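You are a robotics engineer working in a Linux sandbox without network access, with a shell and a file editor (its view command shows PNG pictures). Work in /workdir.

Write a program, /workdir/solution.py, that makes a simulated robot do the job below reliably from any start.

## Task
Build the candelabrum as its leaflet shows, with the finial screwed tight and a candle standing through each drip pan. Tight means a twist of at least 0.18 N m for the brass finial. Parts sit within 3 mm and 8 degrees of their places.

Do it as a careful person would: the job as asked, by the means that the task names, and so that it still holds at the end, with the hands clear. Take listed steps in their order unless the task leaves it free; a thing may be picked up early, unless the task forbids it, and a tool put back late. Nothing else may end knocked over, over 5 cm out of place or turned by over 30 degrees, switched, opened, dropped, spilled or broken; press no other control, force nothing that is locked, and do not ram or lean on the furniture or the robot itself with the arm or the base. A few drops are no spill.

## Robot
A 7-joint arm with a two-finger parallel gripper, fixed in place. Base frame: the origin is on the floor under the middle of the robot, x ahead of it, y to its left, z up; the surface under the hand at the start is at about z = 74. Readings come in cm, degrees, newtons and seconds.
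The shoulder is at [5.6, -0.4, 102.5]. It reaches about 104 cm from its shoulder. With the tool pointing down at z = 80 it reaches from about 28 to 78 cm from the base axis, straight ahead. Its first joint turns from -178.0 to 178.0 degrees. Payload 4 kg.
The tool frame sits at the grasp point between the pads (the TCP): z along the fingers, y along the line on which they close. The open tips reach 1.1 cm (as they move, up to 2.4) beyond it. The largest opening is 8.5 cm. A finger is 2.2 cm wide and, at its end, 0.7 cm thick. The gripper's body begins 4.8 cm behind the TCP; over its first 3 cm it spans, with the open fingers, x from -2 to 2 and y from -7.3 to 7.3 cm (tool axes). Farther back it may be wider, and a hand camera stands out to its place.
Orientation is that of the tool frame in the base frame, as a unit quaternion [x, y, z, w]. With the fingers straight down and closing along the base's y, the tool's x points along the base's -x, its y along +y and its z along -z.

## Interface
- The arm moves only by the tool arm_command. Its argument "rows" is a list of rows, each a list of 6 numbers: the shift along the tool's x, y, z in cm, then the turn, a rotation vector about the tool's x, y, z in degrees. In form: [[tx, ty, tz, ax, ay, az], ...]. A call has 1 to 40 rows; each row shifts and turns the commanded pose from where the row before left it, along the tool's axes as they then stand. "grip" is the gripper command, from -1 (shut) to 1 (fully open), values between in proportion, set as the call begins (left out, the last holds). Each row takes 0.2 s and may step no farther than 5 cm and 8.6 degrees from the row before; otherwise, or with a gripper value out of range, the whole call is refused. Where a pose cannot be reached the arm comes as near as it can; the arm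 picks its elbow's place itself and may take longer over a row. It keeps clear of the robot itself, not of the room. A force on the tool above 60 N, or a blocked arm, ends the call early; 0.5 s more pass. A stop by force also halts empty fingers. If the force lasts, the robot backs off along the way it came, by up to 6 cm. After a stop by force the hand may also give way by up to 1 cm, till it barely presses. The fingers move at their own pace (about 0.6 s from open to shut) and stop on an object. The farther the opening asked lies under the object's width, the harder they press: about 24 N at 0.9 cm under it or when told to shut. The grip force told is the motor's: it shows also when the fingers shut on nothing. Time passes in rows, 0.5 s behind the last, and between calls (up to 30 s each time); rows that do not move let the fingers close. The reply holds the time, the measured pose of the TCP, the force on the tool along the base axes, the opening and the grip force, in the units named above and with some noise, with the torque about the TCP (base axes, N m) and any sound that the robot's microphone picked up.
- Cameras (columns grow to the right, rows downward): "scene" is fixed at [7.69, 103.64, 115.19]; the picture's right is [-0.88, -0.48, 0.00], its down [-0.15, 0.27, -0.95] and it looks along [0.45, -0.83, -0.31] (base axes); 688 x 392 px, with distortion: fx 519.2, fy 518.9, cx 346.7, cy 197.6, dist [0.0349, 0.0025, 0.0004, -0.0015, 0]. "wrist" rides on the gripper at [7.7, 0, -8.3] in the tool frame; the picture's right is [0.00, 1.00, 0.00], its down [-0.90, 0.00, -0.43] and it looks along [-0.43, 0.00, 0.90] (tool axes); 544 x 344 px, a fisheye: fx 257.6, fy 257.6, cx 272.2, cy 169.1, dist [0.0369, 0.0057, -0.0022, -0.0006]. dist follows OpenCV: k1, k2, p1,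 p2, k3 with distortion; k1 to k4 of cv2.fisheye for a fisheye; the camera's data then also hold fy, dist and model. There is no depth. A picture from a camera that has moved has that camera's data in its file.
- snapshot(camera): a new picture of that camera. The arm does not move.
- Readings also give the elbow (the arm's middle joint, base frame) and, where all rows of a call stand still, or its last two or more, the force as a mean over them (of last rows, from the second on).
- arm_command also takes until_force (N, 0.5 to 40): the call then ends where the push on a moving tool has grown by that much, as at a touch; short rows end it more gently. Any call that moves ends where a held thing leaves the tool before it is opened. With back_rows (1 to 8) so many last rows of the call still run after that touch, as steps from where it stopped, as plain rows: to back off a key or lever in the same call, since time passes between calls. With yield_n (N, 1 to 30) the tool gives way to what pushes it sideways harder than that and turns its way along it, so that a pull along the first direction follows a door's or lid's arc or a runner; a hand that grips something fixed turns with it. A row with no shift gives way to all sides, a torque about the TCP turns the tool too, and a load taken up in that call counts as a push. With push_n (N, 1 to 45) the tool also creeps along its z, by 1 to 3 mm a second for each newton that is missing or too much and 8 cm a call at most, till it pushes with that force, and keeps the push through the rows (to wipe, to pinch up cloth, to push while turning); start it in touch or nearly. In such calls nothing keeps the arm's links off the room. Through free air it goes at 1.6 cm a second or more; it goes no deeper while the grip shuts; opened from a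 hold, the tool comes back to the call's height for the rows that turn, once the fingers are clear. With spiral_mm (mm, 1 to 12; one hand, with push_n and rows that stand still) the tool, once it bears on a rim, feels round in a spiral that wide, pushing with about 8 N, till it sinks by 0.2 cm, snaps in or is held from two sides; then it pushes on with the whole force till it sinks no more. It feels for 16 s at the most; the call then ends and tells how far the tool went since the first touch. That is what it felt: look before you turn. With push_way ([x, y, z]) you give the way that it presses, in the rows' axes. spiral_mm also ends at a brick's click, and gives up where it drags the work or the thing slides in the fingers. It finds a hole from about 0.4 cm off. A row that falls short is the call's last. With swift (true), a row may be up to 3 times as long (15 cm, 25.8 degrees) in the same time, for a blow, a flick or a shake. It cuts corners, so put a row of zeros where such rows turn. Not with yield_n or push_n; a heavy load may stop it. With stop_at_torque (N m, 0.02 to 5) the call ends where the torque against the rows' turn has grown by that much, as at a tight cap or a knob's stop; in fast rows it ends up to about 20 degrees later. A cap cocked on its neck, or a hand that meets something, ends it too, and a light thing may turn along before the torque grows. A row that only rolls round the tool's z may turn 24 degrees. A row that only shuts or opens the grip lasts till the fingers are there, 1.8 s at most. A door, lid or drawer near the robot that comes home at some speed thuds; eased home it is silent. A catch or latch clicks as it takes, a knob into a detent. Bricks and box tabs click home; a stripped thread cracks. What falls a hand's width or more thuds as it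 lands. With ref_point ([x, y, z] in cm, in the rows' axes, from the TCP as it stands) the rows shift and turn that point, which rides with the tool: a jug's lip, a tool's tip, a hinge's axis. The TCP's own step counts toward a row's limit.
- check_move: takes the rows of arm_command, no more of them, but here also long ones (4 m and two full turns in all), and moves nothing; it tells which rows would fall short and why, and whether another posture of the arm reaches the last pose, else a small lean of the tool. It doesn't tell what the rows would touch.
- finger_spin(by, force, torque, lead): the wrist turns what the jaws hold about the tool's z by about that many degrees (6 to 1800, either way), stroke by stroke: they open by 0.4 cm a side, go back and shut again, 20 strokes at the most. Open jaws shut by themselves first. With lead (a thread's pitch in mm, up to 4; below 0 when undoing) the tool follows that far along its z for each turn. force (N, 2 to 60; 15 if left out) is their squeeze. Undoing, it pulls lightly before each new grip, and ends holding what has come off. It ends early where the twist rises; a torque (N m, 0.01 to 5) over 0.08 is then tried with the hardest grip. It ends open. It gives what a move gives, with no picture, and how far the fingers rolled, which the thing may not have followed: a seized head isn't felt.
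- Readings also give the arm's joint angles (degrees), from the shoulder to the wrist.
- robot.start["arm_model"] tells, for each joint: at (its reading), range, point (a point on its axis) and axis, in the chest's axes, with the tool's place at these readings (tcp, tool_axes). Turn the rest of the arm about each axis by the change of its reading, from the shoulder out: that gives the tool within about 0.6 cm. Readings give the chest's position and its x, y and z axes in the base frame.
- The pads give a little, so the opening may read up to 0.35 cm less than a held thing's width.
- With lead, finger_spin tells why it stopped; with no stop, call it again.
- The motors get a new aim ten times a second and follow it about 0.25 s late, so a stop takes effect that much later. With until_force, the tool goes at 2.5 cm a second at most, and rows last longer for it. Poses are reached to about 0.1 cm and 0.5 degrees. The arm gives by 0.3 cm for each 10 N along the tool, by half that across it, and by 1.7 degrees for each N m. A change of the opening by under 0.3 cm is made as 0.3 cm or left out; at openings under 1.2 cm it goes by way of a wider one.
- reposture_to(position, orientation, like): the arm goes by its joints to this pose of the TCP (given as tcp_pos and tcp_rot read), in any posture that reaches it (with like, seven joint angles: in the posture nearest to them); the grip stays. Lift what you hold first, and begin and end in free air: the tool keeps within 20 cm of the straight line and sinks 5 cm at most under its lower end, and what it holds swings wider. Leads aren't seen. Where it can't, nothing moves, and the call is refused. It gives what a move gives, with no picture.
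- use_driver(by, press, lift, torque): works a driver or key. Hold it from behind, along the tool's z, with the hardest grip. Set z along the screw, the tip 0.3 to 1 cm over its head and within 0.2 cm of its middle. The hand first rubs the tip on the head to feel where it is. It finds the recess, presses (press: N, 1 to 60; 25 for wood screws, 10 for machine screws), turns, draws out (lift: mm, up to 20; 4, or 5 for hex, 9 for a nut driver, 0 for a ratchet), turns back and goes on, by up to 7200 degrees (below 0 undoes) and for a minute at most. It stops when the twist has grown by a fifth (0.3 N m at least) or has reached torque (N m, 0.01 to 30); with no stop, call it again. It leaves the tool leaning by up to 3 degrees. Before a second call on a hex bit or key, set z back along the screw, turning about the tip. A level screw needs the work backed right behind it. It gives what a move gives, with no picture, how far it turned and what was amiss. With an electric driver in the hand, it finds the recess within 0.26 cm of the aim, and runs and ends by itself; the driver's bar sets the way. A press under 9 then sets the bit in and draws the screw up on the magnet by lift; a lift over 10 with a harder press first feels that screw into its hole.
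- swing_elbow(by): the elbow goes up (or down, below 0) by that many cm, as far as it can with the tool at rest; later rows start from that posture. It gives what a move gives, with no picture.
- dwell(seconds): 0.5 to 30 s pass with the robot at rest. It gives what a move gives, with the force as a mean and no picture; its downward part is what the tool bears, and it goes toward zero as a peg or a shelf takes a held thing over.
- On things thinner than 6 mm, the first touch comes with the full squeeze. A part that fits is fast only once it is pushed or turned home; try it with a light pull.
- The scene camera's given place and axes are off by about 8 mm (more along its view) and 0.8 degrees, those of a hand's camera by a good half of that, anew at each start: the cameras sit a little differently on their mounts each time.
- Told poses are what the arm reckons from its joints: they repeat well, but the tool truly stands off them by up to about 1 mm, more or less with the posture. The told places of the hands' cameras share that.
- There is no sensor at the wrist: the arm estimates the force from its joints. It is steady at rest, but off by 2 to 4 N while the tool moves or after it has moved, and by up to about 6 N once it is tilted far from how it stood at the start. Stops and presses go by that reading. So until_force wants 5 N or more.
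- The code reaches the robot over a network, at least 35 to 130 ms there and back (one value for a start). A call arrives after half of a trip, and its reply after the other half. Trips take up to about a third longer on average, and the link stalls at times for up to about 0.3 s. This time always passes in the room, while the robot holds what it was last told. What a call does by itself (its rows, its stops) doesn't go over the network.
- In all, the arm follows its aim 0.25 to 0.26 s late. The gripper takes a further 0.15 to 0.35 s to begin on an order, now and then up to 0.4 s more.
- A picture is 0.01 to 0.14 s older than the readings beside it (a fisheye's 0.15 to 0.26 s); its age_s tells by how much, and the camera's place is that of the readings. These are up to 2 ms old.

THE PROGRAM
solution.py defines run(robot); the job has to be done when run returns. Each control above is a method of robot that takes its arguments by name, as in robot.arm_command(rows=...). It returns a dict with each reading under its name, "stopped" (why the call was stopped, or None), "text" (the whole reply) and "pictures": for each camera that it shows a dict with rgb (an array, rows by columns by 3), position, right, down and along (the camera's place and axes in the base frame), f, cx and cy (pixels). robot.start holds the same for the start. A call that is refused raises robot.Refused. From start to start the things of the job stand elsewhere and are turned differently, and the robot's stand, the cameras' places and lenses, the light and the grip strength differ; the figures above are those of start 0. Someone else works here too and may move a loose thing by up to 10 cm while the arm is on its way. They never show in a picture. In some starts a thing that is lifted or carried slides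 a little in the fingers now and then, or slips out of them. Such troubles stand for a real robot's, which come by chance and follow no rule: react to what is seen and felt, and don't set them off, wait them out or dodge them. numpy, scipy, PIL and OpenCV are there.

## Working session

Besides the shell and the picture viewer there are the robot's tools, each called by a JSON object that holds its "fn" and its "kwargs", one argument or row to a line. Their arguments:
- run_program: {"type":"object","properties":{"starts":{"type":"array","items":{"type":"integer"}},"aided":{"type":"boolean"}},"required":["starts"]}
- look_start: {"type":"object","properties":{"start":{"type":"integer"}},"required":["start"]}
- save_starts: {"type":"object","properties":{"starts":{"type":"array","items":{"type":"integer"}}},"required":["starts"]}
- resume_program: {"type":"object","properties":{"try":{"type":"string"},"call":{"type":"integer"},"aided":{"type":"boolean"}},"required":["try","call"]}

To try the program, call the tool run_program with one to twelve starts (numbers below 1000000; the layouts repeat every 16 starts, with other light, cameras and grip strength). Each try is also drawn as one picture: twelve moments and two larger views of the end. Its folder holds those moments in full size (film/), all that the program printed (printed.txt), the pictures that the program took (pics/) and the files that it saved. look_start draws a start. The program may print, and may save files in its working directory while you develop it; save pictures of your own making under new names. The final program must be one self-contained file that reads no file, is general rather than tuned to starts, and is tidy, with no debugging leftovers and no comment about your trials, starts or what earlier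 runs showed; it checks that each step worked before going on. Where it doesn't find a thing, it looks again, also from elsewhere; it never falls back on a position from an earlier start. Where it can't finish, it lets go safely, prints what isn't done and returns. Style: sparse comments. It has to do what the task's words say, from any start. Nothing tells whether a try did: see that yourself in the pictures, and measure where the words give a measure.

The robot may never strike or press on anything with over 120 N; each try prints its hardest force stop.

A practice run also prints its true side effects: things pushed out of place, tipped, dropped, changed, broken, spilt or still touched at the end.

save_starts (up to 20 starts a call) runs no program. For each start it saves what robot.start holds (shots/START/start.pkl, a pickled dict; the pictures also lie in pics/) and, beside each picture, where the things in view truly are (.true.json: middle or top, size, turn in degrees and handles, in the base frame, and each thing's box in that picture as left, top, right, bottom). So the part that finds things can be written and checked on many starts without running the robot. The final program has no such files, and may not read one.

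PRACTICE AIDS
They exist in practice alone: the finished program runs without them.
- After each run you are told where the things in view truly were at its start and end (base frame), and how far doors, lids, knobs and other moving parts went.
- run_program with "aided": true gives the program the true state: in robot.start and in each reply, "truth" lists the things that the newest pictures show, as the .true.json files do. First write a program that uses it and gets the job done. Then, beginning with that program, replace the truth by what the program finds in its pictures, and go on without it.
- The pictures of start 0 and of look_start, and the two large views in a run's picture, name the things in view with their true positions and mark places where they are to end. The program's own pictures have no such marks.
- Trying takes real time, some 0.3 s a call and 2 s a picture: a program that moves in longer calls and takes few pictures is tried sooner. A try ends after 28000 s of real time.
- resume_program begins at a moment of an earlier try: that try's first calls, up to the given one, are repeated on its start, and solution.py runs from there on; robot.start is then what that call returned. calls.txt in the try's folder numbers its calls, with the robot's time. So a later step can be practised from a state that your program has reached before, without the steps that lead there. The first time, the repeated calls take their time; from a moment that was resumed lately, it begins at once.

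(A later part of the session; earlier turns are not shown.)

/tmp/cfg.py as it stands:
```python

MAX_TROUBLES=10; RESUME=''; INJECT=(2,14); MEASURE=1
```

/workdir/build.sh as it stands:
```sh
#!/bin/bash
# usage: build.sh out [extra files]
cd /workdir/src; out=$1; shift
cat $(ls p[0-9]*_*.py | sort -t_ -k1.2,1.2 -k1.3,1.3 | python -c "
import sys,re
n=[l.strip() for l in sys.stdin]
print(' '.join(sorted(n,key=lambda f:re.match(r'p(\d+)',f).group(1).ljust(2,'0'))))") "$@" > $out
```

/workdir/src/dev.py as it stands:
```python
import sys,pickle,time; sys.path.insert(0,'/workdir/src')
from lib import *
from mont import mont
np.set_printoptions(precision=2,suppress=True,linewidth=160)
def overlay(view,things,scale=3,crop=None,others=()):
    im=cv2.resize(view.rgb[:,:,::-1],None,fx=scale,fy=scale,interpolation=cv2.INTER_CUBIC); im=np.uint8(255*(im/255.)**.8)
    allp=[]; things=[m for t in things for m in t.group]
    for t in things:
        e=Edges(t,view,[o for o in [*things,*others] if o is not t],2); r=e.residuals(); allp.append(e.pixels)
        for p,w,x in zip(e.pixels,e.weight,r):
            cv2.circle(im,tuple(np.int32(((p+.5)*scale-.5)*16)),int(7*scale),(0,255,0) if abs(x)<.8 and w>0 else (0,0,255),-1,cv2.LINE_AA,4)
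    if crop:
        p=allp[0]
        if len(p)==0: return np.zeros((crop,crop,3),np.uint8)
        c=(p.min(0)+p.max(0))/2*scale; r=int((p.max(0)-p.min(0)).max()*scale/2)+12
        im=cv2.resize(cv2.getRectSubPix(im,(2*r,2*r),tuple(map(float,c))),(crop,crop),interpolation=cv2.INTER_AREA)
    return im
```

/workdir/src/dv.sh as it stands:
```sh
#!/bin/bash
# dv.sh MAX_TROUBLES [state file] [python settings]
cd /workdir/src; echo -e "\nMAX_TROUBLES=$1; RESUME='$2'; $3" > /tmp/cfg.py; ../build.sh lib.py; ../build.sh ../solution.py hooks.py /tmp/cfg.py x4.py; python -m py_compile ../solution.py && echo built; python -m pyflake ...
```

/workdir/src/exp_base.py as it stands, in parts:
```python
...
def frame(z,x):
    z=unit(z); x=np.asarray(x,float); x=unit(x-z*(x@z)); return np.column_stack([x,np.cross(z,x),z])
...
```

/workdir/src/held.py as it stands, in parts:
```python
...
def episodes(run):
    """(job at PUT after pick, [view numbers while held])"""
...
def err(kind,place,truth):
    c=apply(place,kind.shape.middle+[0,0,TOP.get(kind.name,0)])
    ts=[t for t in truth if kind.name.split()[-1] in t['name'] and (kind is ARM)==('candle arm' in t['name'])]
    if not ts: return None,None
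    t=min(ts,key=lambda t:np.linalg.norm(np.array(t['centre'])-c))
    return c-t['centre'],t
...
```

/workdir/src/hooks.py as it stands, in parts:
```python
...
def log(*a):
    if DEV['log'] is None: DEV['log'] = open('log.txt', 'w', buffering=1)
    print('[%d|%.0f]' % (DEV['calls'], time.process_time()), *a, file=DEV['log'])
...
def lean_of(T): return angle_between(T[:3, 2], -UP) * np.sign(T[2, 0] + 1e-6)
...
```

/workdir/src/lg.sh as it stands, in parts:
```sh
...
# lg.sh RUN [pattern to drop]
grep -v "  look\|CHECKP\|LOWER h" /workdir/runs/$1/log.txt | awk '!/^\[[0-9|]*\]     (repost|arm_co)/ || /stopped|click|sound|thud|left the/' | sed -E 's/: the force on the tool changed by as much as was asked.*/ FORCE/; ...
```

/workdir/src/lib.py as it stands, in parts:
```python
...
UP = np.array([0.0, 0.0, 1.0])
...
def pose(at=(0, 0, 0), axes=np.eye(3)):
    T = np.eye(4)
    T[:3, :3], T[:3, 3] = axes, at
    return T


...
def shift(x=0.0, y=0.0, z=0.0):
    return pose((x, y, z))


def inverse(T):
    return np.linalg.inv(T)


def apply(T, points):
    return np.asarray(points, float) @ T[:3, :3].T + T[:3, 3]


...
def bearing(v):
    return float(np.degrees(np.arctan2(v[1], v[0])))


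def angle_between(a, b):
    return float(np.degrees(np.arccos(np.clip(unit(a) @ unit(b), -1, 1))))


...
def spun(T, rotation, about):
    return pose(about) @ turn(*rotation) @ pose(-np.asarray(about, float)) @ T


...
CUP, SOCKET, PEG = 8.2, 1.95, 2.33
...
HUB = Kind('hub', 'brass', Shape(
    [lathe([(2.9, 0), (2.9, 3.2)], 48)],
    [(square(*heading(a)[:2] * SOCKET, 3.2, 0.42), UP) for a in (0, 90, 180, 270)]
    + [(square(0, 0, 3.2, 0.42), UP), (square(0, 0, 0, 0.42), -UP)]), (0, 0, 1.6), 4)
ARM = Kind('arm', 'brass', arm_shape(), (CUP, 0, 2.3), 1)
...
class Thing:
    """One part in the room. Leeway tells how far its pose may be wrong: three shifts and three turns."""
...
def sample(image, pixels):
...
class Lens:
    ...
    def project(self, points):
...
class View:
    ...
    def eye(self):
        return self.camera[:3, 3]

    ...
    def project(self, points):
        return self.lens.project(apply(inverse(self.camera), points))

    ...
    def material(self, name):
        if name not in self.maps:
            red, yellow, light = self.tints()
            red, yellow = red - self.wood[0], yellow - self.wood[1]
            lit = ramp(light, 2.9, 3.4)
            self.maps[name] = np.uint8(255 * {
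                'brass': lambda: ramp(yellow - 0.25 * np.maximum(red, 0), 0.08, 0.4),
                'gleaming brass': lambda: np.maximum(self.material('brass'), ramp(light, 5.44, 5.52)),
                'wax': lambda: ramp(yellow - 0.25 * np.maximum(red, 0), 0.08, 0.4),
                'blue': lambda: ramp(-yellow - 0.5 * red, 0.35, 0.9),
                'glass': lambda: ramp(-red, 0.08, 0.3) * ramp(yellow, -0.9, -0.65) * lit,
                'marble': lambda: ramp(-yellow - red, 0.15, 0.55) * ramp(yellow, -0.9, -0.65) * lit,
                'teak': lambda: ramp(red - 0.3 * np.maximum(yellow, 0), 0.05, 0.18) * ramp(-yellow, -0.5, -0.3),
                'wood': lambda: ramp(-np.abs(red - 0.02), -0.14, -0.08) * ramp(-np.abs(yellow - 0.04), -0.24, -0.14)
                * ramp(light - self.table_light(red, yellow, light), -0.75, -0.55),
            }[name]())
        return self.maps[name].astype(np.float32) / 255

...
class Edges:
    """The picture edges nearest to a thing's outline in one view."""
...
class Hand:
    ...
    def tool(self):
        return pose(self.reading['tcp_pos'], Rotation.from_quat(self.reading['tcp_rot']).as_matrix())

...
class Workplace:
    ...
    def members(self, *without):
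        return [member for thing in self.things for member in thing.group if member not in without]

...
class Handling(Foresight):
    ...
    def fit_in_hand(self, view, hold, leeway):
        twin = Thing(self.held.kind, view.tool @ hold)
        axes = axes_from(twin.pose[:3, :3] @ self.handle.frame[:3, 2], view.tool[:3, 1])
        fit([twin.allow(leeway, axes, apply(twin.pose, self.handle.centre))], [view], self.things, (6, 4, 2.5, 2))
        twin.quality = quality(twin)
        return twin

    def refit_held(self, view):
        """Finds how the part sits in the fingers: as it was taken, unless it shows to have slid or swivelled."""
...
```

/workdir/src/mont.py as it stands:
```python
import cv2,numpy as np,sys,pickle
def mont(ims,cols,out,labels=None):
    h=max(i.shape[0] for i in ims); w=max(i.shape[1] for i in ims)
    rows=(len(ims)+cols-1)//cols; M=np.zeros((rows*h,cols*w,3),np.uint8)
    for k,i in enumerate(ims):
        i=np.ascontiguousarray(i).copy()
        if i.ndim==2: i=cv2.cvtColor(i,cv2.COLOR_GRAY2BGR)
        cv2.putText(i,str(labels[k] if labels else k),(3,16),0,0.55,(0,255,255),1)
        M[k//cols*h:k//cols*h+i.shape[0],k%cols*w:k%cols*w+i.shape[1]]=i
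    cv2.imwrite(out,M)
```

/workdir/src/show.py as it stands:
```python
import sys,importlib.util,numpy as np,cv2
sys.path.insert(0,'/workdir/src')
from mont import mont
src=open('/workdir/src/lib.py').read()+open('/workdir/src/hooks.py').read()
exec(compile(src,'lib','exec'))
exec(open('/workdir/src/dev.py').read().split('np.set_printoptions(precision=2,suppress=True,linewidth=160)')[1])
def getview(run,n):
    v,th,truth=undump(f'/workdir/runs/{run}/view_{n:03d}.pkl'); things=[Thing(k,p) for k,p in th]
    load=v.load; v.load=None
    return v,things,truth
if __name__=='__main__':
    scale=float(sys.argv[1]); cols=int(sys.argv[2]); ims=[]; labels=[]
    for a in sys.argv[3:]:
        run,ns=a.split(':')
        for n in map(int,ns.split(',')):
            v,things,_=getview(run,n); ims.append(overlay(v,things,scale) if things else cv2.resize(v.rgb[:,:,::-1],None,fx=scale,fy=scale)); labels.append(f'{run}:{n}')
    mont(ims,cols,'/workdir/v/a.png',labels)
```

View /workdir/v/a.png

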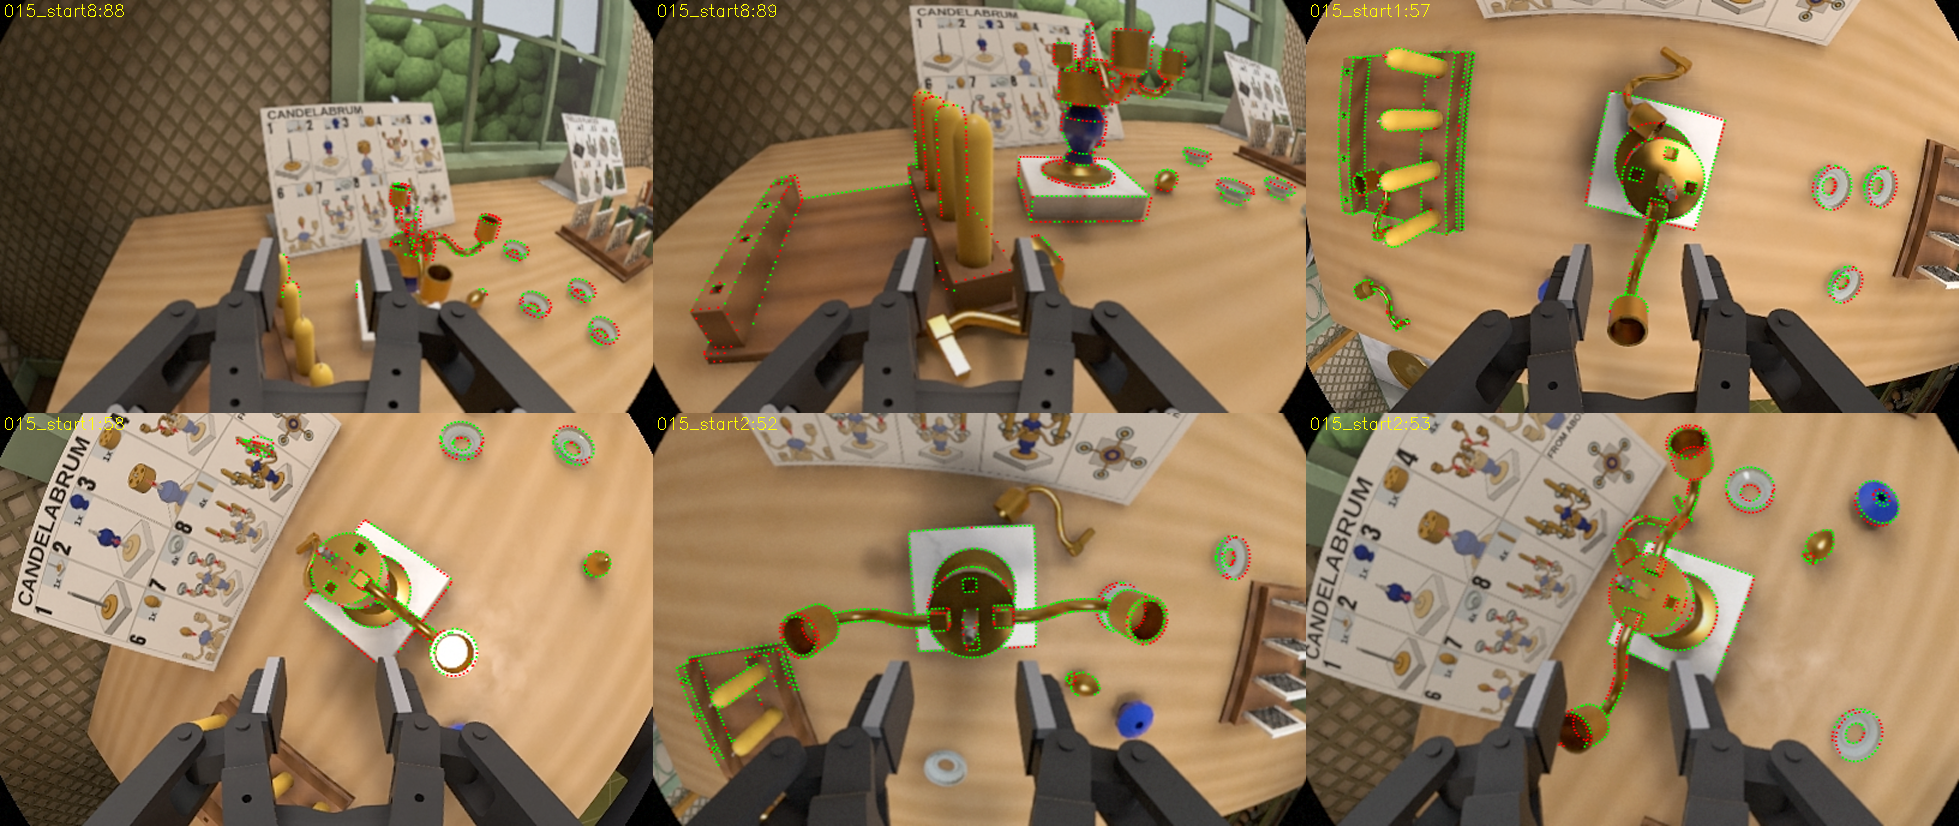

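```bash
cd /workdir/src; for f in ../runs/01[0-5]_start*/log.txt; do grep -v "CHECKP\|mean force\|look\|held q\|sight" $f | grep -B3 "arm_co.*left the tool\|repost.*left the tool" | sed -E 's/  +/ /g; s/M \[[^]]*\]//;s/F \[[^]]*\]//; s/the held thing left.*/LEFT/' | cut -c1-120 | grep -v "^--" | sed "s/^/${f:8:11} /"; done | head -48
```

```text
sed: -e expression #1, char 17: unknown option to 's'
sed: -e expression #1, char 17: unknown option to 's'
sed: -e expression #1, char 17: unknown option to 's'
sed: -e expression #1, char 17: unknown option to 's'
sed: -e expression #1, char 17: unknown option to 's'
sed: -e expression #1, char 17: unknown option to 's'
sed: -e expression #1, char 17: unknown option to 's'
sed: -e expression #1, char 17: unknown option to 's'
sed: -e expression #1, char 17: unknown option to 's'
sed: -e expression #1, char 17: unknown option to 's'
sed: -e expression #1, char 17: unknown option to 's'
sed: -e expression #1, char 17: unknown option to 's'
sed: -e expression #1, char 17: unknown option to 's'
sed: -e expression #1, char 17: unknown option to 's'
sed: -e expression #1, char 17: unknown option to 's'
sed: -e expression #1, char 17: unknown option to 's'
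sed: -e expression #1, char 17: unknown option to 's'
```

```bash
cd /workdir/runs; for f in 01[0-5]_start*/log.txt; do grep -v "CHECKP\|mean force\|look\|held q\|sight" $f | grep -B2 "arm_co.*left the tool\|repost.*left the tool" | sed -E 's/  +/ /g; s/M \[[^]]*\]//;s/F \[[^]]*\]//; s/the held thing left.*/LEFT/' | cut -c1-110 | grep -v "^--" | sed "s#^#${f%/*} #"; done | head -40
```

```text
015_start3 [299|41] PICKED moved [ 0.03 0. -0. ] open 5.04
015_start3 [299|41] PUT crown [63.94 23.39 88.23] lean -0
015_start3 [300|41] arm_co {'rows': 8} t500 [53.45 -6.45 89.68]   o 3.36 g 2.8 stopped in row 5: LEFT
015_start4 [228|58] PICKED moved [ 0.01 -0.03 0.13] open 2.88
015_start4 [228|58] PUT arm [43.6 17.37 88.19] lean 80
015_start4 [229|58] arm_co {'rows': 8} t419 [28.51 34.48 88.69]   o 1.6 g 1.9 stopped in row 4: LEFT
015_start4 [257|67] PICKED moved [-0. -0.11 -0.06] open 2.88
015_start4 [257|67] PUT arm [43.64 17.41 88.19] lean 80
015_start4 [258|67] arm_co {'rows': 8} t481 [27.46 35.02 86.95]   o 0.0 g 17.9 stopped in row 4: LEFT
015_start4 [483|102] PICKED moved [-0.02 0. -0.05] open 2.72
015_start4 [483|102] PUT finial [41.82 16.79 92.23] lean -0
015_start4 [484|102] arm_co {'rows': 8} t881 [ 48.96 -24.45 96.52]   o 0.0 g 17.4 stopped in row 8: LEFT
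015_start4 [510|105] PICKED moved [-0.02 -0. -0.02] open 2.80
015_start4 [510|105] PUT finial [ 47.75 -26.47 75.39] lean 0
015_start4 [511|105] arm_co {'rows': 8} t933 [ 48.19 -28.71 87.28]   o 0.0 g 15.9 stopped in row 4: LEFT
```

```bash
cd /workdir/src; cat held.py; cat > /tmp/b3.py <<'E'
import sys; sys.path.insert(0,'/workdir/src')
from show import *
v,th,truth=getview('015_start1',46)
for t in truth:
    if 'arm' in t['name'] or 'candle0' in t['name']: print(t)
E
python /tmp/b3.py
```

```text
from show import *
import glob,re
def episodes(run):
    """(job at PUT after pick, [view numbers while held])"""
    out=[]; cur=None; last=None; picked=False
    for l in open(f'/workdir/runs/{run}/log.txt'):
        if 'PICKED' in l: picked=True
        m=re.search(r'CHECKPOINT (\d+)',l)
        if m and picked:
            job,_=undump(f'/workdir/runs/{run}/state_{m.group(1)}.pkl'); cur=(job,[]); out.append(cur); picked=False
        m=re.search(r'look (\d+)',l)
        if m: last=int(m.group(1))
        if ' held q' in l and cur and last not in cur[1]: cur[1].append(last)
    return out
TOP={'candle':0.2}
def err(kind,place,truth):
    c=apply(place,kind.shape.middle+[0,0,TOP.get(kind.name,0)])
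    ts=[t for t in truth if kind.name.split()[-1] in t['name'] and (kind is ARM)==('candle arm' in t['name'])]
    if not ts: return None,None
    t=min(ts,key=lambda t:np.linalg.norm(np.array(t['centre'])-c))
    return c-t['centre'],t
if __name__=='__main__':
    for run in sys.argv[1:]:
        for job,ns in episodes(run):
            for n in ns[:3]:
                v,things,truth=getview(run,n); k=job.held.kind
                e0,t=err(k,v.tool@job.hold,truth); e1,_=err(k,things[-1].pose,truth)
                if t is None: continue
                ax=axes_from(UP,np.cross(v.tool[:3,1],UP))
                print(run,n,k.name,'lean %.0f'%lean_of(v.tool),'pick',e0@ax,'%.1f'%angle_between((v.tool@job.hold)[:3,2],UP),'fit',e1@ax,'%.1f'%things[-1].tilt,'true tilt',t['tilt'])
{'name': 'brass arm hub', 'centre': [62.8, 4.5, 86.6], 'size': [5.8, 5.8, 3.2], 'yaw': 84.0, 'tilt': 1, 'foot_top_z': [85.0, 88.3]}
{'name': 'brass candle arm', 'centre': [56.3, 5.2, 88.6], 'size': [10.3, 2.9, 6.1], 'yaw': 174.0, 'tilt': 3, 'foot_top_z': [85.3, 91.9]}
{'name': 'brass candle arm', 'centre': [54.0, 41.2, 77.3], 'size': [10.3, 2.9, 6.1], 'yaw': -6.0, 'tilt': 2, 'foot_top_z': [74.1, 80.5]}
{'name': 'brass candle arm', 'centre': [61.0, 11.0, 98.6], 'size': [10.3, 2.9, 6.1], 'yaw': 93.0, 'tilt': 1, 'foot_top_z': [95.5, 101.6]}
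{'name': 'brass candle arm', 'centre': [35.4, 46.5, 75.1], 'size': [10.3, 2.9, 6.1], 'yaw': 29.0, 'tilt': 84, 'foot_top_z': [72.9, 77.3]}
```

```bash
cd /workdir/src; cat > /tmp/b4.py <<'E'
import sys; sys.path.insert(0,'/workdir/src')
from held import *
for s in (1,2,3,4,5,7,8,14):
    run=f'015_start{s}'; tot=0; devs=[]
    for job,ns in episodes(run):
        k=job.held.kind; tot+=1; prev=None
        for i,n in enumerate(ns[:2]):
            v,things,truth=getview(run,n)
            P=v.tool@job.hold
            e0,t=err(k,P,truth)
            if t is None or np.linalg.norm(e0)>4: continue
            e=-e0@v.tool[:3,:3]; dt=t['tilt']-angle_between(P[:3,2],UP)
            dy=((t['yaw']-bearing(P[:3,0])+45)%90-45) if k in (ARM,HUB) else 0
            if i==0: devs.append(np.linalg.norm(e))
            if (np.linalg.norm(e)>0.28 or abs(dt)>3 or abs(dy)>3) and (prev is None or np.linalg.norm(e-prev)>0.15):
                print(s,n,i,k.name,'tool d',e,'dtilt %.0f dyaw %.0f'%(dt,dy),'lean %.0f'%lean_of(v.tool), 'o %.2f'%v.opening); prev=e
    print(run,tot,'median dev %.2f'%np.median(devs))
E
python /tmp/b4.py
```

```text
1 38 0 arm tool d [-0.05  0.06  0.22] dtilt 2 dyaw 4 lean -80 o 2.84
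1 46 0 arm tool d [ 0.46 -0.06  0.32] dtilt 1 dyaw 9 lean 0 o 2.84
015_start1 8 median dev 0.10
015_start2 6 median dev 0.12
3 45 0 arm tool d [ 0.   -0.02 -0.36] dtilt 3 dyaw -3 lean 20 o 2.88
015_start3 19 median dev 0.10
4 139 0 drip pan tool d [ 0.03  0.01 -0.41] dtilt -0 dyaw 0 lean -2 o 5.40
4 157 0 candle tool d [-0.08 -0.04  0.55] dtilt 2 dyaw 0 lean -2 o 2.04
015_start4 24 median dev 0.11
5 30 0 arm tool d [-0.12  0.06 -0.11] dtilt -0 dyaw 4 lean -3 o 1.05
015_start5 10 median dev 0.13
7 50 0 arm tool d [ 0.37  0.05 -0.55] dtilt 1 dyaw 1 lean 30 o 2.81
015_start7 19 median dev 0.12
015_start8 6 median dev 0.16
015_start14 17 median dev 0.11
```

```bash
cd /workdir/src; cat > t16.py <<'E'
# in-hand fit under simulated slides: python t16.py part nparts
import sys,time
from held import *
if len(sys.argv)>3: exec(open(sys.argv[3]).read())
part,parts=int(sys.argv[1]),int(sys.argv[2]); idx=0
FOOT={ARM:(0,0,-PEG)}
for s in (1,2,3,4,5,7,8,14):
    run=f'015_start{s}'
    for job,ns in episodes(run):
        idx+=1
        if idx%parts!=part or not ns: continue
        k=job.held.kind; n=ns[0]
        v,things,truth=getview(run,n); v.load=None
        P=v.tool@job.hold; e0,t=err(k,P,truth)
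        real=t is not None and 0.28<np.linalg.norm(e0)<4 or (s,n) in ((1,38),(5,30))
        g0=job.grasped; rng=np.random.default_rng(idx)
        ref=job.fit_in_hand(v,g0,[0.04,0.025,0.025,0.4,0.2,1.0]); H=inverse(v.tool)@ref.pose
        c=apply(H,job.handle.centre); ax=H[:3,:3]@job.handle.frame[:3,2]
        for trial in range(1 if real else 3):
            job.grasped=g0
            if trial:
                a=rng.uniform(0,2*np.pi); r=rng.uniform(0.1,0.7)
                job.grasped=shift(r*np.cos(a),0,r*np.sin(a))@spun(spun(H,(0,rng.uniform(-9,9),0),c),ax*rng.uniform(-10,10),c)
            job.hold=job.grasped; v.load=Thing(k,v.tool@job.hold); t0=time.time()
            q=Handling.refit_held(job,v); W=v.tool@job.hold
            if real:
                e,t=err(k,W,truth); print('REAL',s,n,k.name,'q %.2f'%q,e,'tilt %.1f/%d'%(angle_between(W[:3,2],UP),t['tilt']),'yaw %.1f/%d'%(bearing(W[:3,0]),t['yaw'])); continue
            d=apply(W,FOOT.get(k,(0,0,0)))-apply(ref.pose,FOOT.get(k,(0,0,0)))
            yaw=abs((bearing((inverse(ref.pose)@W)[:3,0])+45)%90-45) if k in (ARM,HUB) else 0
            print('R',k.name.replace(' ','_')+'*'*job.handle.spare,s,n,trial,'%.2f %.2f %.2f %.2f %.1f %.1f %.1f'%(ref.quality,q,np.hypot(*d[:2]),abs(d[2]),angle_between(W[:3,2],ref.pose[:3,2]),yaw,time.time()-t0),flush=True)
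E
cat > t16s.py <<'E'
import sys,numpy as np,collections
L=[l for f in sys.argv[1:] for l in open(f)]
for l in L:
    if not l.startswith('R '): print(l.rstrip()[:150])
G=collections.defaultdict(list)
for l in L:
    if l.startswith('R '):
        p=l.split(); G[p[1],p[4]!='0'].append([float(x) for x in p[2:]])
for key in sorted(G):
    a=np.array(G[key]); bad=(a[:,5]>0.25)|(a[:,6]>0.5)|(a[:,7]>3.5)|(a[:,8]>4)
    print(key,len(a),'qref min %.2f med %.2f'%(a[:,3].min(),np.median(a[:,3])),'lat %.2f/%.2f z %.2f/%.2f tilt %.1f/%.1f'%tuple(x for c in (5,6,7) for x in np.percentile(a[:,c],[50,90])),'t %.1f'%a[:,9].mean(),'BAD',bad.sum(),sorted({'%d:%d'%tuple(r[:2]) for r in a[bad]})[:8])
E
./dv.sh 10 "" ""; export OMP_NUM_THREADS=1 OPENBLAS_NUM_THREADS=1; (timeout 570 python t16.py 0 2 > /tmp/o0 2>&1 & timeout 570 python t16.py 1 2 > /tmp/o1 2>&1; wait); python t16s.py /tmp/o0 /tmp/o1
```

```text
built
REAL 1 46 arm q 0.34 [-0.34 -0.06 -0.03] tilt 0.9/1 yaw 85.3/93
REAL 3 45 arm q 0.44 [-0.26 -0.04 -0.08] tilt 1.3/3 yaw 86.4/84
REAL 4 157 candle q 0.48 [0.07 0.04 0.56] tilt 3.0/4 yaw 30.6/-45
REAL 5 30 arm q 0.35 [-0.11 -0.12 -0.11] tilt 84.9/85 yaw -29.8/-26
REAL 7 50 arm q 0.47 [-0.07 -0.1  -0.66] tilt 0.3/1 yaw 44.6/45
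REAL 1 38 arm q 0.46 [-0.03 -0.24 -0.01] tilt 0.3/2 yaw 174.1/178
REAL 4 139 drip pan q 0.56 [-0.   -0.1  -0.07] tilt 4.2/2 yaw 59.7/-45
('arm', False) 27 qref min 0.46 med 0.72 lat 0.00/0.00 z 0.00/0.00 tilt 0.0/0.0 t 0.0 BAD 0 []
('arm', True) 54 qref min 0.46 med 0.72 lat 0.64/1.61 z 0.21/0.88 tilt 2.5/9.1 t 2.2 BAD 37 ['14:33', '14:39', '14:45', '1:61', '1:67', '2:28', '2:34', '2:42']
('arm*', False) 2 qref min 0.69 med 0.71 lat 0.00/0.00 z 0.00/0.00 tilt 0.0/0.0 t 0.0 BAD 0 []
('arm*', True) 4 qref min 0.69 med 0.71 lat 0.14/0.29 z 0.45/0.69 tilt 1.4/3.9 t 0.7 BAD 3 ['1:32', '3:27']
('candle', False) 15 qref min 0.32 med 0.60 lat 0.00/0.11 z 0.00/0.06 tilt 0.0/0.7 t 0.4 BAD 1 ['3:111']
('candle', True) 30 qref min 0.32 med 0.60 lat 0.12/0.30 z 0.22/0.62 tilt 2.2/3.9 t 0.8 BAD 12 ['14:124', '3:105', '3:111', '3:123', '4:151', '7:107', '7:113', '7:125']
('crown', False) 6 qref min 0.47 med 0.52 lat 0.00/0.00 z 0.00/0.00 tilt 0.0/0.0 t 0.0 BAD 0 []
('crown', True) 12 qref min 0.47 med 0.52 lat 0.09/0.15 z 0.07/0.16 tilt 1.4/2.7 t 2.6 BAD 0 []
('drip_pan', False) 16 qref min 0.39 med 0.57 lat 0.00/0.00 z 0.00/0.00 tilt 0.0/0.0 t 0.2 BAD 1 ['3:99']
('drip_pan', True) 32 qref min 0.39 med 0.57 lat 0.14/0.40 z 0.13/0.37 tilt 3.6/8.2 t 1.5 BAD 20 ['14:100', '14:75', '14:83', '14:91', '3:81', '3:93', '3:99', '4:121']
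('finial', False) 12 qref min 0.67 med 0.69 lat 0.00/0.00 z 0.00/0.00 tilt 0.0/0.0 t 0.0 BAD 0 []
('finial', True) 24 qref min 0.67 med 0.69 lat 0.07/0.20 z 0.12/0.39 tilt 1.8/4.6 t 0.3 BAD 6 ['14:58', '14:64', '4:111', '4:99', '7:67', '7:73']
('finial*', False) 1 qref min 0.61 med 0.61 lat 0.00/0.00 z 0.00/0.00 tilt 0.0/0.0 t 0.0 BAD 0 []
('finial*', True) 2 qref min 0.61 med 0.61 lat 0.09/0.15 z 0.10/0.17 tilt 0.3/0.5 t 0.3 BAD 0 []
('hub', False) 8 qref min 0.72 med 0.81 lat 0.00/0.00 z 0.00/0.00 tilt 0.0/0.0 t 0.0 BAD 0 []
('hub', True) 16 qref min 0.72 med 0.81 lat 0.10/0.30 z 0.04/0.10 tilt 2.0/5.5 t 1.3 BAD 10 ['14:22', '1:21', '3:22', '4:21', '7:21', '8:66']
('stem', False) 8 qref min 0.68 med 0.76 lat 0.00/0.00 z 0.00/0.00 tilt 0.0/0.0 t 0.0 BAD 0 []
('stem', True) 16 qref min 0.68 med 0.76 lat 0.14/0.25 z 0.10/0.17 tilt 1.4/2.2 t 0.4 BAD 2 ['1:16', '5:19']
```

```bash
cd /workdir/src; f(){ grep -E "^\[($2)\|" ../runs/$1/log.txt | grep -v "CHECKP\|mean force\|sight" | sed -E "s/: the force on the tool changed by as much as was asked.*/ FORCE/; s/  +/ /g; s/M \[[^]]*\]//; s/, 'push_way[^]]*\]//" | cut -c1-170; }; f 015_start2 "23[6-9]|24[0-9]|25[0-1]"; echo; f 015_start14 "70[7-9]|71[0-9]|72[0-9]|73[0-2]"
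```

```text
[236|28] arm_co {'rows': 4} t387 [74.17 9.27 95.74] F [ 0. -1.6 -1.8]  o 2.79 g 33.5 
[238|28] look 45
[238|28] held q 0.64 d [ 0.02 0.01 -0. ] [ 0.33 -0.07 -0.38] tilt 3.7 true 2 [-0.05 0.03 0.26]
[239|29] arm_co {'rows': 6} t390 [74.17 3.94 95.9 ] F [ 0.8 -0.4 -2.4]  o 2.79 g 33.7 
[240|29] arm_co {'rows': 2} t391 [74.2 3.86 94.51] F [-0.6 0.6 -2.7]  o 2.79 g 33.6 
[241|29] arm_co {'rows': 1} t392 [74.2 3.82 94.5 ] F [-0.5 0.3 -2.1]  o 2.79 g 33.9 
[242|29] arm_co {'rows': 1} t393 [74.12 3.88 94.54] F [-0.6 0.5 -2.7]  o 2.79 g 33.8 
[243|29] arm_co {'rows': 5, 'until_force': 9} t394 [74.2 3.91 93.79] F [-1.1 -0.5 -2.6]  o 2.79 g 33.7 stopped in row 5 FORCE
[244|29] arm_co {'rows': 8, 'until_force': 7} t396 [74.15 3.89 93.81] F [-1.2 -1.9 -2.7]  o 2.79 g 33.5 stopped in row 6 FORCE
[244|29] LOWERED h 2.09
[244|29] COAX
[245|29] COAXED h 2.09
[246|29] arm_co {'rows': 3, 'until_force': 9} t406 [74.18 4.29 92.55] F [-0.7 -0.3 -1.9]  o 2.79 g 33.6 stopped in row 3 FORCE
[246|29] LOWERED h 2.03
[246|29] COAX
[247|29] COAXED h 2.01
[248|29] arm_co {'rows': 3, 'until_force': 9} t424 [74.33 4.28 91.86] F [ 2. -0.4 8.7]  o 2.93 g 33.8 
[249|29] arm_co {'rows': 29, 'until_force': 7} t431 [74.38 4.18 89.5 ] F [ 1.4 -1.9 9.3]  o 3.33 g 33.8 
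[249|29] LOWERED h -0.89
[251|29] look 46
[251|32] held q 0.47 SLID d [-0.06 -0.23 0.61] [-0.59 -0.09 0.57] tilt 8.7 true 27 [-0.43 0.21 2.43]

[707|97] arm_co {'rows': 1} t1301 [ 50.03 12.47 103.54] F [1.8 0.1 0. ]  o 2.06 g 22.8 
[708|97] arm_co {'rows': 1} t1302 [ 50.08 12.39 103.52] F [1.9 0. 0.3]  o 2.06 g 22.4 
[709|97] arm_co {'rows': 8, 'until_force': 9} t1304 [ 50.17 12.43 101.84] F [ 0.3 -0.3 2.4]  o 2.06 g 22.5 stopped in row 8 FORCE
[710|97] arm_co {'rows': 10, 'until_force': 7} t1306 [ 50.17 12.43 101.8 ] F [0.1 0.1 2.4]  o 2.06 g 23.1 stopped in row 6 FORCE
[710|97] LOWERED h 2.34
[710|97] COAX
[711|97] arm_co {'rows': 40, 'push_n': 7} t1314 [ 50.2 12.44 101.4 ] F [1.4 0.1 6. ]  o 2.06 g 22.1 
[711|97] COAXED h 1.94
[712|97] arm_co {'rows': 3, 'until_force': 9} t1316 [ 50.25 12.43 101.43] F [-0.1 -0.8 4.1]  o 2.06 g 22.9 stopped in row 3 FORCE
[712|97] LOWERED h 1.97
[712|97] COAX
[713|97] arm_co {'rows': 40, 'push_n': 7} t1324 [ 50.18 12.44 101.36] F [ 0.9 -0.4 6.3]  o 2.06 g 22.7 
[713|97] COAXED h 1.90
[714|97] arm_co {'rows': 3, 'until_force': 9} t1326 [ 50.26 12.42 101.41] F [ 0.2 -0.3 2.9]  o 2.06 g 22.7 stopped in row 3 FORCE
[714|97] LOWERED h 1.96
[716|97] look 126
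[716|97] held q 0.62 d [ 0. -0.01 -0. ] [-0.07 0.12 0.01] tilt 1.6 true 4 [-0.2 0.07 0.08]
[717|97] arm_co {'rows': 3} t1328 [ 50.04 12.56 103.45] F [ 1.7 0.1 -0.3]  o 2.06 g 22.4 
[718|97] arm_co {'rows': 2} t1329 [ 49.96 12.4 104.79] F [-0.1 -0.2 -0.6]  o 2.06 g 22.6 
[719|97] arm_co {'rows': 3} t1330 [ 52.69 10.97 104.86] F [ 0.6 -0.4 -0.3]  o 2.06 g 22.9 
[721|97] look 127
[721|100] held q 0.55 SLID d [-0.63 -0.02 1.11] [0.35 6.13 0.34] tilt 4.2 true 3 [-0.55 0.15 1.11]
[722|101] arm_co {'rows': 5} t1337 [ 49.06 12.77 105.81] F [ 1.3 -0.8 -0.9]  o 2.06 g 23.2 
[723|101] arm_co {'rows': 2} t1338 [ 49.22 12.75 104.55] F [ 1.7 0.2 -0.8]  o 2.06 g 22.5 
[724|101] arm_co {'rows': 1} t1339 [ 49.11 12.74 104.56] F [ 1.1 -0.7 -0.6]  o 2.06 g 22.7 
[725|101] arm_co {'rows': 1} t1340 [ 49.12 12.73 104.55] F [ 1.1 -0.8 -0.6]  o 2.06 g 22.9 
[726|101] arm_co {'rows': 8, 'until_force': 9} t1342 [ 49.23 12.76 101.54] F [ 1.8 -0.3 1.1]  o 2.06 g 22.8 
[727|101] arm_co {'rows': 24, 'until_force': 7} t1344 [ 49.27 12.78 101.46] F [ 1.5 -0.7 2. ]  o 2.06 g 23.1 stopped in row 7 FORCE
[727|101] LOWERED h 1.01
[727|101] COAX
[728|101] arm_co {'rows': 40, 'push_n': 7} t1353 [ 49.26 12.77 101.35] F [ 0.1 -1.5 7.2]  o 2.06 g 22.9 
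[728|101] COAXED h 0.90
[729|101] arm_co {'rows': 22, 'until_force': 7} t1355 [ 49.31 12.77 101.42] F [ 1.8 -0.8 3.5]  o 2.06 g 22.9 stopped in row 9 FORCE
[729|101] LOWERED h 0.98
[731|101] look 128
[731|101] held q 0.50 d [ 0. 0.02 -0. ] [-0.12 0.08 0.02] tilt 2.3 true 2 [-0.72 0.23 1.1 ]
```

```bash
cd /workdir/runs; grep -h "push_n" 015_start*/log.txt 013*/log.txt | sed -E "s/  +/ /g; s/, 'push_way[^]]*\]//; s/mean force: [^]]*\]//" | cut -c1-330 | head -20
```

```text
[271|53] arm_co {'rows': 40, 'push_n': 7} t476 [63.2 14.89 93.84] F [-0.3 1.5 6.6] M [-0.64 -0.1 -0.02] o 2.8 g 32.9 
[69|16] arm_co {'rows': 40, 'push_n': 7} t129 [61.3 10.88 93.59] F [-1.7 4.6 3.7] M [ 0.28 -0.21 0.3 ] o 4.83 g 21.8 
[205|44] arm_co {'rows': 40, 'push_n': 7} t363 [61.77 22.12 91.18] F [-0.5 -1.6 5. ] M [-0.25 -0.13 0.11] o 2.9 g 22.7 
[286|55] arm_co {'rows': 40, 'push_n': 7} t490 [61.11 11.66 91.66] F [2.7 4.4 3.8] M [0.06 0.15 0.19] o 5.14 g 22.4 
[365|61] arm_co {'rows': 5, 'push_n': 7, 'spiral_mm': 3} t612 [61.23 11.82 95.91] F [ 1.4 -0.5 -0.2] M [0.17 0.14 0.31] o 2.76 g 22.8 stopped in row 5: it sank and bears again, or is held from two sides; the commanded pose is now the measured one |the tool went since the first touch: [0.0, 0.36, -0.69]|stopped in row 5: it sank 
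[447|68] arm_co {'rows': 5, 'push_n': 7, 'spiral_mm': 3} t920 [60.57 1.3 93.09] F [ 1.8 -0.6 3. ] M [0.27 0.36 0.22] o 5.53 g 22.8 stopped in row 5: it sank and bears again, or is held from two sides; the commanded pose is now the measured one |the tool went since the first touch: [0.16, -0.07, -0.73]|stopped in row 5: it sank a
[495|73] arm_co {'rows': 5, 'push_n': 7, 'spiral_mm': 3} t996 [61.93 21.31 93.38] F [0.3 0.3 3.1] M [ 0.24 -0.03 0.25] o 5.49 g 22.4 stopped in row 5: it sank and bears again, or is held from two sides; the commanded pose is now the measured one |the tool went since the first touch: [0.23, 0.04, -0.81]|stopped in row 5: it sank 
[711|97] arm_co {'rows': 40, 'push_n': 7} t1314 [ 50.2 12.44 101.4 ] F [1.4 0.1 6. ] M [0.01 0.12 0.17] o 2.06 g 22.1 
[713|97] arm_co {'rows': 40, 'push_n': 7} t1324 [ 50.18 12.44 101.36] F [ 0.9 -0.4 6.3] M [0. 0.04 0.2 ] o 2.06 g 22.7 
[728|101] arm_co {'rows': 40, 'push_n': 7} t1353 [ 49.26 12.77 101.35] F [ 0.1 -1.5 7.2] M [0.39 0.17 0.24] o 2.06 g 22.9 
[115|19] arm_co {'rows': 5, 'push_n': 7, 'spiral_mm': 3} t217 [64.63 2.47 88.32] F [ 0.9 -1. -3.2] M [ 0.39 -0.19 0.04] o 5.76 g 34.6 |the tool went since the first touch: [0.14, -0.39, -7.98] 
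[197|26] arm_co {'rows': 5, 'push_n': 7, 'spiral_mm': 3} t335 [65.71 -8.37 91.36] F [-0.6 0.7 1.4] M [ 0.03 -0.03 0.03] o 2.79 g 34.2 stopped in row 5: it sank and bears again, or is held from two sides; the commanded pose is now the measured one |the tool went since the first touch: [-0.24, -0.43, -2.46]|stopped in row 5: it sa
[245|29] arm_co {'rows': 5, 'push_n': 7, 'spiral_mm': 3} t404 [74.11 4.27 92.6 ] F [-2. -0.6 -2.1] M [ 0.02 -0.34 0.38] o 2.79 g 33.8 stopped in row 5: it sank and bears again, or is held from two sides; the commanded pose is now the measured one |the tool went since the first touch: [-0.03, 0.37, -1.2]|stopped in row 5: it sank
[247|29] arm_co {'rows': 5, 'push_n': 7, 'spiral_mm': 3} t423 [74.19 4.28 92.41] F [ 0.1 -1. 4.3] M [-0.08 0.42 0.07] o 2.79 g 33.7 |the tool went since the first touch: [-0.02, -0.04, -0.1] 
[114|20] arm_co {'rows': 5, 'push_n': 7, 'spiral_mm': 3} t207 [41.2 17.33 88.28] F [ 0.2 -0.8 -2.3] M [-0.01 0.23 0. ] o 5.77 g 21.6 |the tool went since the first touch: [-0.32, -0.05, -8.0] 
```

```bash
cd /workdir/src; sed -n 1,75p p1_geometry.py | grep -v "^$" | cut -c1-150; cat > /tmp/new1.py <<'E'
SLIDE = np.array([0.35, 0.35, 5.0, 5.0])
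def slid(self, amounts):
    centre, axis = apply(self.grasped, self.handle.centre), self.grasped[:3, :3] @ self.handle.frame[:3, 2]
    aside, along, swivel, spin = (amounts * SLIDE).T[..., None]
    turns = Rotation.from_rotvec(swivel * [0, 1, 0], degrees=True) * Rotation.from_rotvec(spin * axis * bool(self.held.kind.fold), degrees=True)
    moves = np.tile(np.eye(4), (len(amounts), 1, 1))
    moves[:, :3, :3], moves[:, :3, 3] = turns.as_matrix(), centre - turns.apply(centre) + aside * [1, 0, 0] + along * [0, 0, 1]
    return moves @ self.grasped
def likely_slides(self, view):
    edges = Edges(Thing(self.held.kind, view.tool @ self.grasped), view, self.members(), 2)
    rng = np.random.default_rng(0)
    rgb = view.rgb.astype(np.float32)
    layers = np.dstack([rgb, view.material(self.held.kind.material.replace('brass', 'gleaming brass'))])
    amounts = 1.2 * rng.normal(size=(1, 4000, 4))
    for blur, size in ((2.0, 0.25), (1.2, 0.15), (0.7, 0.08), (0.7, 0.04), (0.7, 0)):
        places = view.tool @ slid(self, amounts.reshape(-1, 4))
        pixels = view.project(edges.local @ places[:, :3, :3].transpose(0, 2, 1) + places[:, None, :3, 3])
        soft = cv2.GaussianBlur(layers, (0, 0), blur)
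        inner, outer = (sample(soft, pixels + side * (0.5 + blur) * edges.across) for side in (-1, 1))
        slope = np.linalg.norm((inner - outer)[..., :3], axis=-1) / np.sqrt((inner + outer)[..., :3].mean(-1) / 2 + 20)
        merit = (np.minimum(slope / P['sat'], 1) ** 0.7 * np.clip(1 + P['drop'] * (inner - outer)[..., 3] * edges.rim, 0.3, None)).mean(1)
        merit = (np.log(merit + 1e-3) - P['price'] * (amounts.reshape(-1, 4) ** 2).sum(1)).reshape(amounts.shape[:2])
        if len(amounts) == 1:
            best = amounts[0, np.argsort(-merit[0])[:150]]
            best = np.array([a for k, a in enumerate(best) if (np.linalg.norm(best[:k] - a, axis=1) > 0.6).all()][:10])
        else:
            best = amounts[np.arange(len(amounts)), merit.argmax(1)]
        amounts = best[:, None] + size * rng.normal(size=(len(best), 100, 4)) * (np.arange(100) > 0)[:, None]
    return best, merit.max(1)
P = dict(sat=4, drop=1.5, price=0.012, qprice=0.008, gain=0.03, mw=0.0); P.update(eval(os.environ.get('P', '{}')))
def refit_held(self, view):
    load, view.load = view.load, None
    leeway = [0.04, 0.025, 0.025, 0.4, 0.2, 1.0]
    best = steady = self.fit_in_hand(view, self.grasped, leeway)
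    if steady.quality < 0.8:
        amounts, merits = likely_slides(self, view)
        twins = [self.fit_in_hand(view, hold, leeway) for hold in slid(self, amounts)]
        worth = [twin.quality - P['qprice'] * (a @ a) + P['mw'] * (m - merits.max()) for twin, a, m in zip(twins, amounts, merits)]
        if max(worth) > steady.quality + P['gain']:
            best = twins[np.argmax(worth)]
    view.load = load
    if best.quality > 0.25:
        self.hold = inverse(view.tool) @ best.pose
    return best.quality
Handling.refit_held = refit_held
E
cat > t16r.sh <<'E'
export OMP_NUM_THREADS=1 OPENBLAS_NUM_THREADS=1; (timeout 570 python t16.py 0 2 $1 > /tmp/o0 2>&1 & timeout 570 python t16.py 1 2 $1 > /tmp/o1 2>&1; wait); python t16s.py /tmp/o0 /tmp/o1 | cut -c1-${W:-170}
E
time bash t16r.sh /tmp/new1.py
```

```text
"""Builds the candelabrum: looks with the hand camera, fits models of the parts, plans each grasp and seats it by feel."""
import collections
import copy
import functools
import itertools
import os
os.environ.setdefault('OPENBLAS_NUM_THREADS', '1')
import cv2
import numpy as np
from scipy import ndimage
from scipy.interpolate import CubicSpline
from scipy.optimize import linear_sum_assignment
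from scipy.spatial import ConvexHull, cKDTree
from scipy.spatial.transform import Rotation
cv2.setNumThreads(1)
UP = np.array([0.0, 0.0, 1.0])
class Trouble(Exception):
    """A step did not work; the leads are places to look at before trying again."""
    def __init__(self, message, leads=()):
        super().__init__(message)
        self.leads = list(leads)
class Refusal(Trouble):
    """The robot declined a move and stands where it stood."""
# ---------------------------------------------------------------- poses
def unit(v):
    v = np.asarray(v, float)
    return v / (np.linalg.norm(v, axis=-1, keepdims=True) + 1e-12)
def pose(at=(0, 0, 0), axes=np.eye(3)):
    T = np.eye(4)
    T[:3, :3], T[:3, 3] = axes, at
    return T
def turn(x=0.0, y=0.0, z=0.0):
    return pose(axes=Rotation.from_rotvec([x, y, z], degrees=True).as_matrix())
def shift(x=0.0, y=0.0, z=0.0):
    return pose((x, y, z))
def inverse(T):
    return np.linalg.inv(T)
def apply(T, points):
    return np.asarray(points, float) @ T[:3, :3].T + T[:3, 3]
def axes_from(z, x):
    z = unit(z)
    x = unit(np.asarray(x, float) - z * np.dot(x, z))
    return np.column_stack([x, np.cross(z, x), z])
def heading(degrees):
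    return np.array([np.cos(np.radians(degrees)), np.sin(np.radians(degrees)), 0.0])
def bearing(v):
    return float(np.degrees(np.arctan2(v[1], v[0])))
Traceback (most recent call last):
  File "/workdir/src/t16.py", line 25, in <module>
    q=Handling.refit_held(job,v); W=v.tool@job.hold
  File "<string>", line 36, in refit_held
  File "<string>", line 21, in likely_slides
IndexError: only integers, slices (`:`), ellipsis (`...`), numpy.newaxis (`None`) and integer or boolean arrays are valid indices
Traceback (most recent call last):
  File "/workdir/src/t16.py", line 25, in <module>
    q=Handling.refit_held(job,v); W=v.tool@job.hold
  File "<string>", line 36, in refit_held
  File "<string>", line 21, in likely_slides
IndexError: only integers, slices (`:`), ellipsis (`...`), numpy.newaxis (`None`) and integer or boolean arrays are valid indices
('hub', False) 1 qref min 0.84 med 0.84 lat 0.00/0.00 z 0.00/0.00 tilt 0.0/0.0 t 0.0 BAD 0 []
real	0m3.694s
user	0m5.605s
sys	0m0.983s
```

```bash
cd /workdir/src; sed -i "s/\bP\[/PAR[/g; s/^P = dict/PAR = dict/; s/; P.update/; PAR.update/" /tmp/new1.py; time bash t16r.sh /tmp/new1.py
```

```text
REAL 1 46 arm q 0.80 [ 0.05 -0.05  0.04] tilt 1.1/1 yaw 92.5/93
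REAL 3 45 arm q 0.72 [-0.08 -0.09 -0.04] tilt 2.6/3 yaw 83.7/84
REAL 4 157 candle q 0.48 [0.07 0.04 0.56] tilt 3.0/4 yaw 30.6/-45
REAL 5 30 arm q 0.42 [-0.07 -0.09 -0.07] tilt 85.2/85 yaw -29.8/-26
REAL 7 50 arm q 0.52 [-0.07 -0.06 -0.53] tilt 1.4/1 yaw 44.9/45
REAL 1 38 arm q 0.77 [-0.03 -0.04 -0.  ] tilt 1.9/2 yaw 178.2/178
REAL 4 139 drip pan q 0.54 [-0.11 -0.12 -0.16] tilt 5.3/2 yaw 60.4/-45
('arm', False) 27 qref min 0.46 med 0.72 lat 0.00/0.11 z 0.00/0.15 tilt 0.0/1.0 t 0.8 BAD 1 ['5:49']
('arm', True) 54 qref min 0.46 med 0.72 lat 0.05/0.58 z 0.05/0.13 tilt 0.7/1.4 t 0.9 BAD 7 ['2:42', '5:49', '8:72', '8:78']
('arm*', False) 2 qref min 0.69 med 0.71 lat 0.04/0.06 z 0.15/0.27 tilt 0.6/1.1 t 0.4 BAD 0 []
('arm*', True) 4 qref min 0.69 med 0.71 lat 0.03/0.16 z 0.14/0.23 tilt 1.6/2.8 t 0.5 BAD 0 []
('candle', False) 15 qref min 0.32 med 0.60 lat 0.04/0.23 z 0.04/0.33 tilt 0.3/0.9 t 0.6 BAD 2 ['14:106', '3:111']
('candle', True) 30 qref min 0.32 med 0.60 lat 0.11/0.60 z 0.14/0.42 tilt 1.4/3.6 t 0.6 BAD 12 ['14:106', '14:124', '3:105', '3:111', '3:117', '3:123', '4:151', '4:163']
('crown', False) 6 qref min 0.47 med 0.52 lat 0.03/0.10 z 0.05/0.09 tilt 0.4/2.3 t 0.8 BAD 0 []
('crown', True) 12 qref min 0.47 med 0.52 lat 0.09/0.24 z 0.08/0.10 tilt 1.2/3.8 t 0.9 BAD 3 ['3:62', '7:56']
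('drip_pan', False) 16 qref min 0.39 med 0.57 lat 0.06/0.12 z 0.05/0.12 tilt 2.0/4.1 t 0.9 BAD 4 ['14:100', '3:93', '3:99', '4:121']
('drip_pan', True) 32 qref min 0.39 med 0.57 lat 0.07/0.14 z 0.05/0.14 tilt 2.2/5.0 t 1.0 BAD 7 ['14:100', '3:99', '7:101', '7:26']
('finial', False) 12 qref min 0.67 med 0.69 lat 0.00/0.05 z 0.00/0.06 tilt 0.0/1.5 t 0.5 BAD 0 []
('finial', True) 24 qref min 0.67 med 0.69 lat 0.07/0.28 z 0.16/0.32 tilt 2.3/4.8 t 0.5 BAD 4 ['14:58', '14:64', '3:67', '7:67']
('finial*', False) 1 qref min 0.61 med 0.61 lat 0.00/0.00 z 0.00/0.00 tilt 0.0/0.0 t 0.6 BAD 0 []
('finial*', True) 2 qref min 0.61 med 0.61 lat 0.05/0.05 z 0.05/0.07 tilt 1.4/1.9 t 0.6 BAD 0 []
('hub', False) 8 qref min 0.72 med 0.81 lat 0.00/0.00 z 0.00/0.00 tilt 0.0/0.0 t 0.3 BAD 0 []
('hub', True) 16 qref min 0.72 med 0.81 lat 0.07/0.21 z 0.06/0.10 tilt 1.5/4.1 t 0.9 BAD 3 ['3:22', '4:21', '7:21']
('stem', False) 8 qref min 0.68 med 0.76 lat 0.00/0.04 z 0.00/0.05 tilt 0.0/0.2 t 0.8 BAD 0 []
('stem', True) 16 qref min 0.68 med 0.76 lat 0.07/0.11 z 0.04/0.10 tilt 0.5/1.1 t 0.8 BAD 0 []
real	2m32.934s
user	4m41.253s
sys	0m5.217s
```

```bash
cd /workdir/src; cat > t17.py <<'E'
import sys
from held import *
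ims=[];labels=[]
for a in sys.argv[1:]:
    s,n=map(int,a.split(':')); run=f'015_start{s}'
    job=next(j for j,ns in episodes(run) if n in ns)
    v,things,truth=getview(run,n)
    tw=job.fit_in_hand(v,job.grasped,[0.04,0.025,0.025,0.4,0.2,1.0])
    im=overlay(v,[tw],2.0); ims.append(im[200:688,250:850]); labels.append(a+' q%.2f'%tw.quality)
mont(ims,3,'/workdir/v/a.png',labels)
E
python t17.py 3:111 14:106 4:157 8:72 7:50 3:99 && echo ok
```

```text
ok
```

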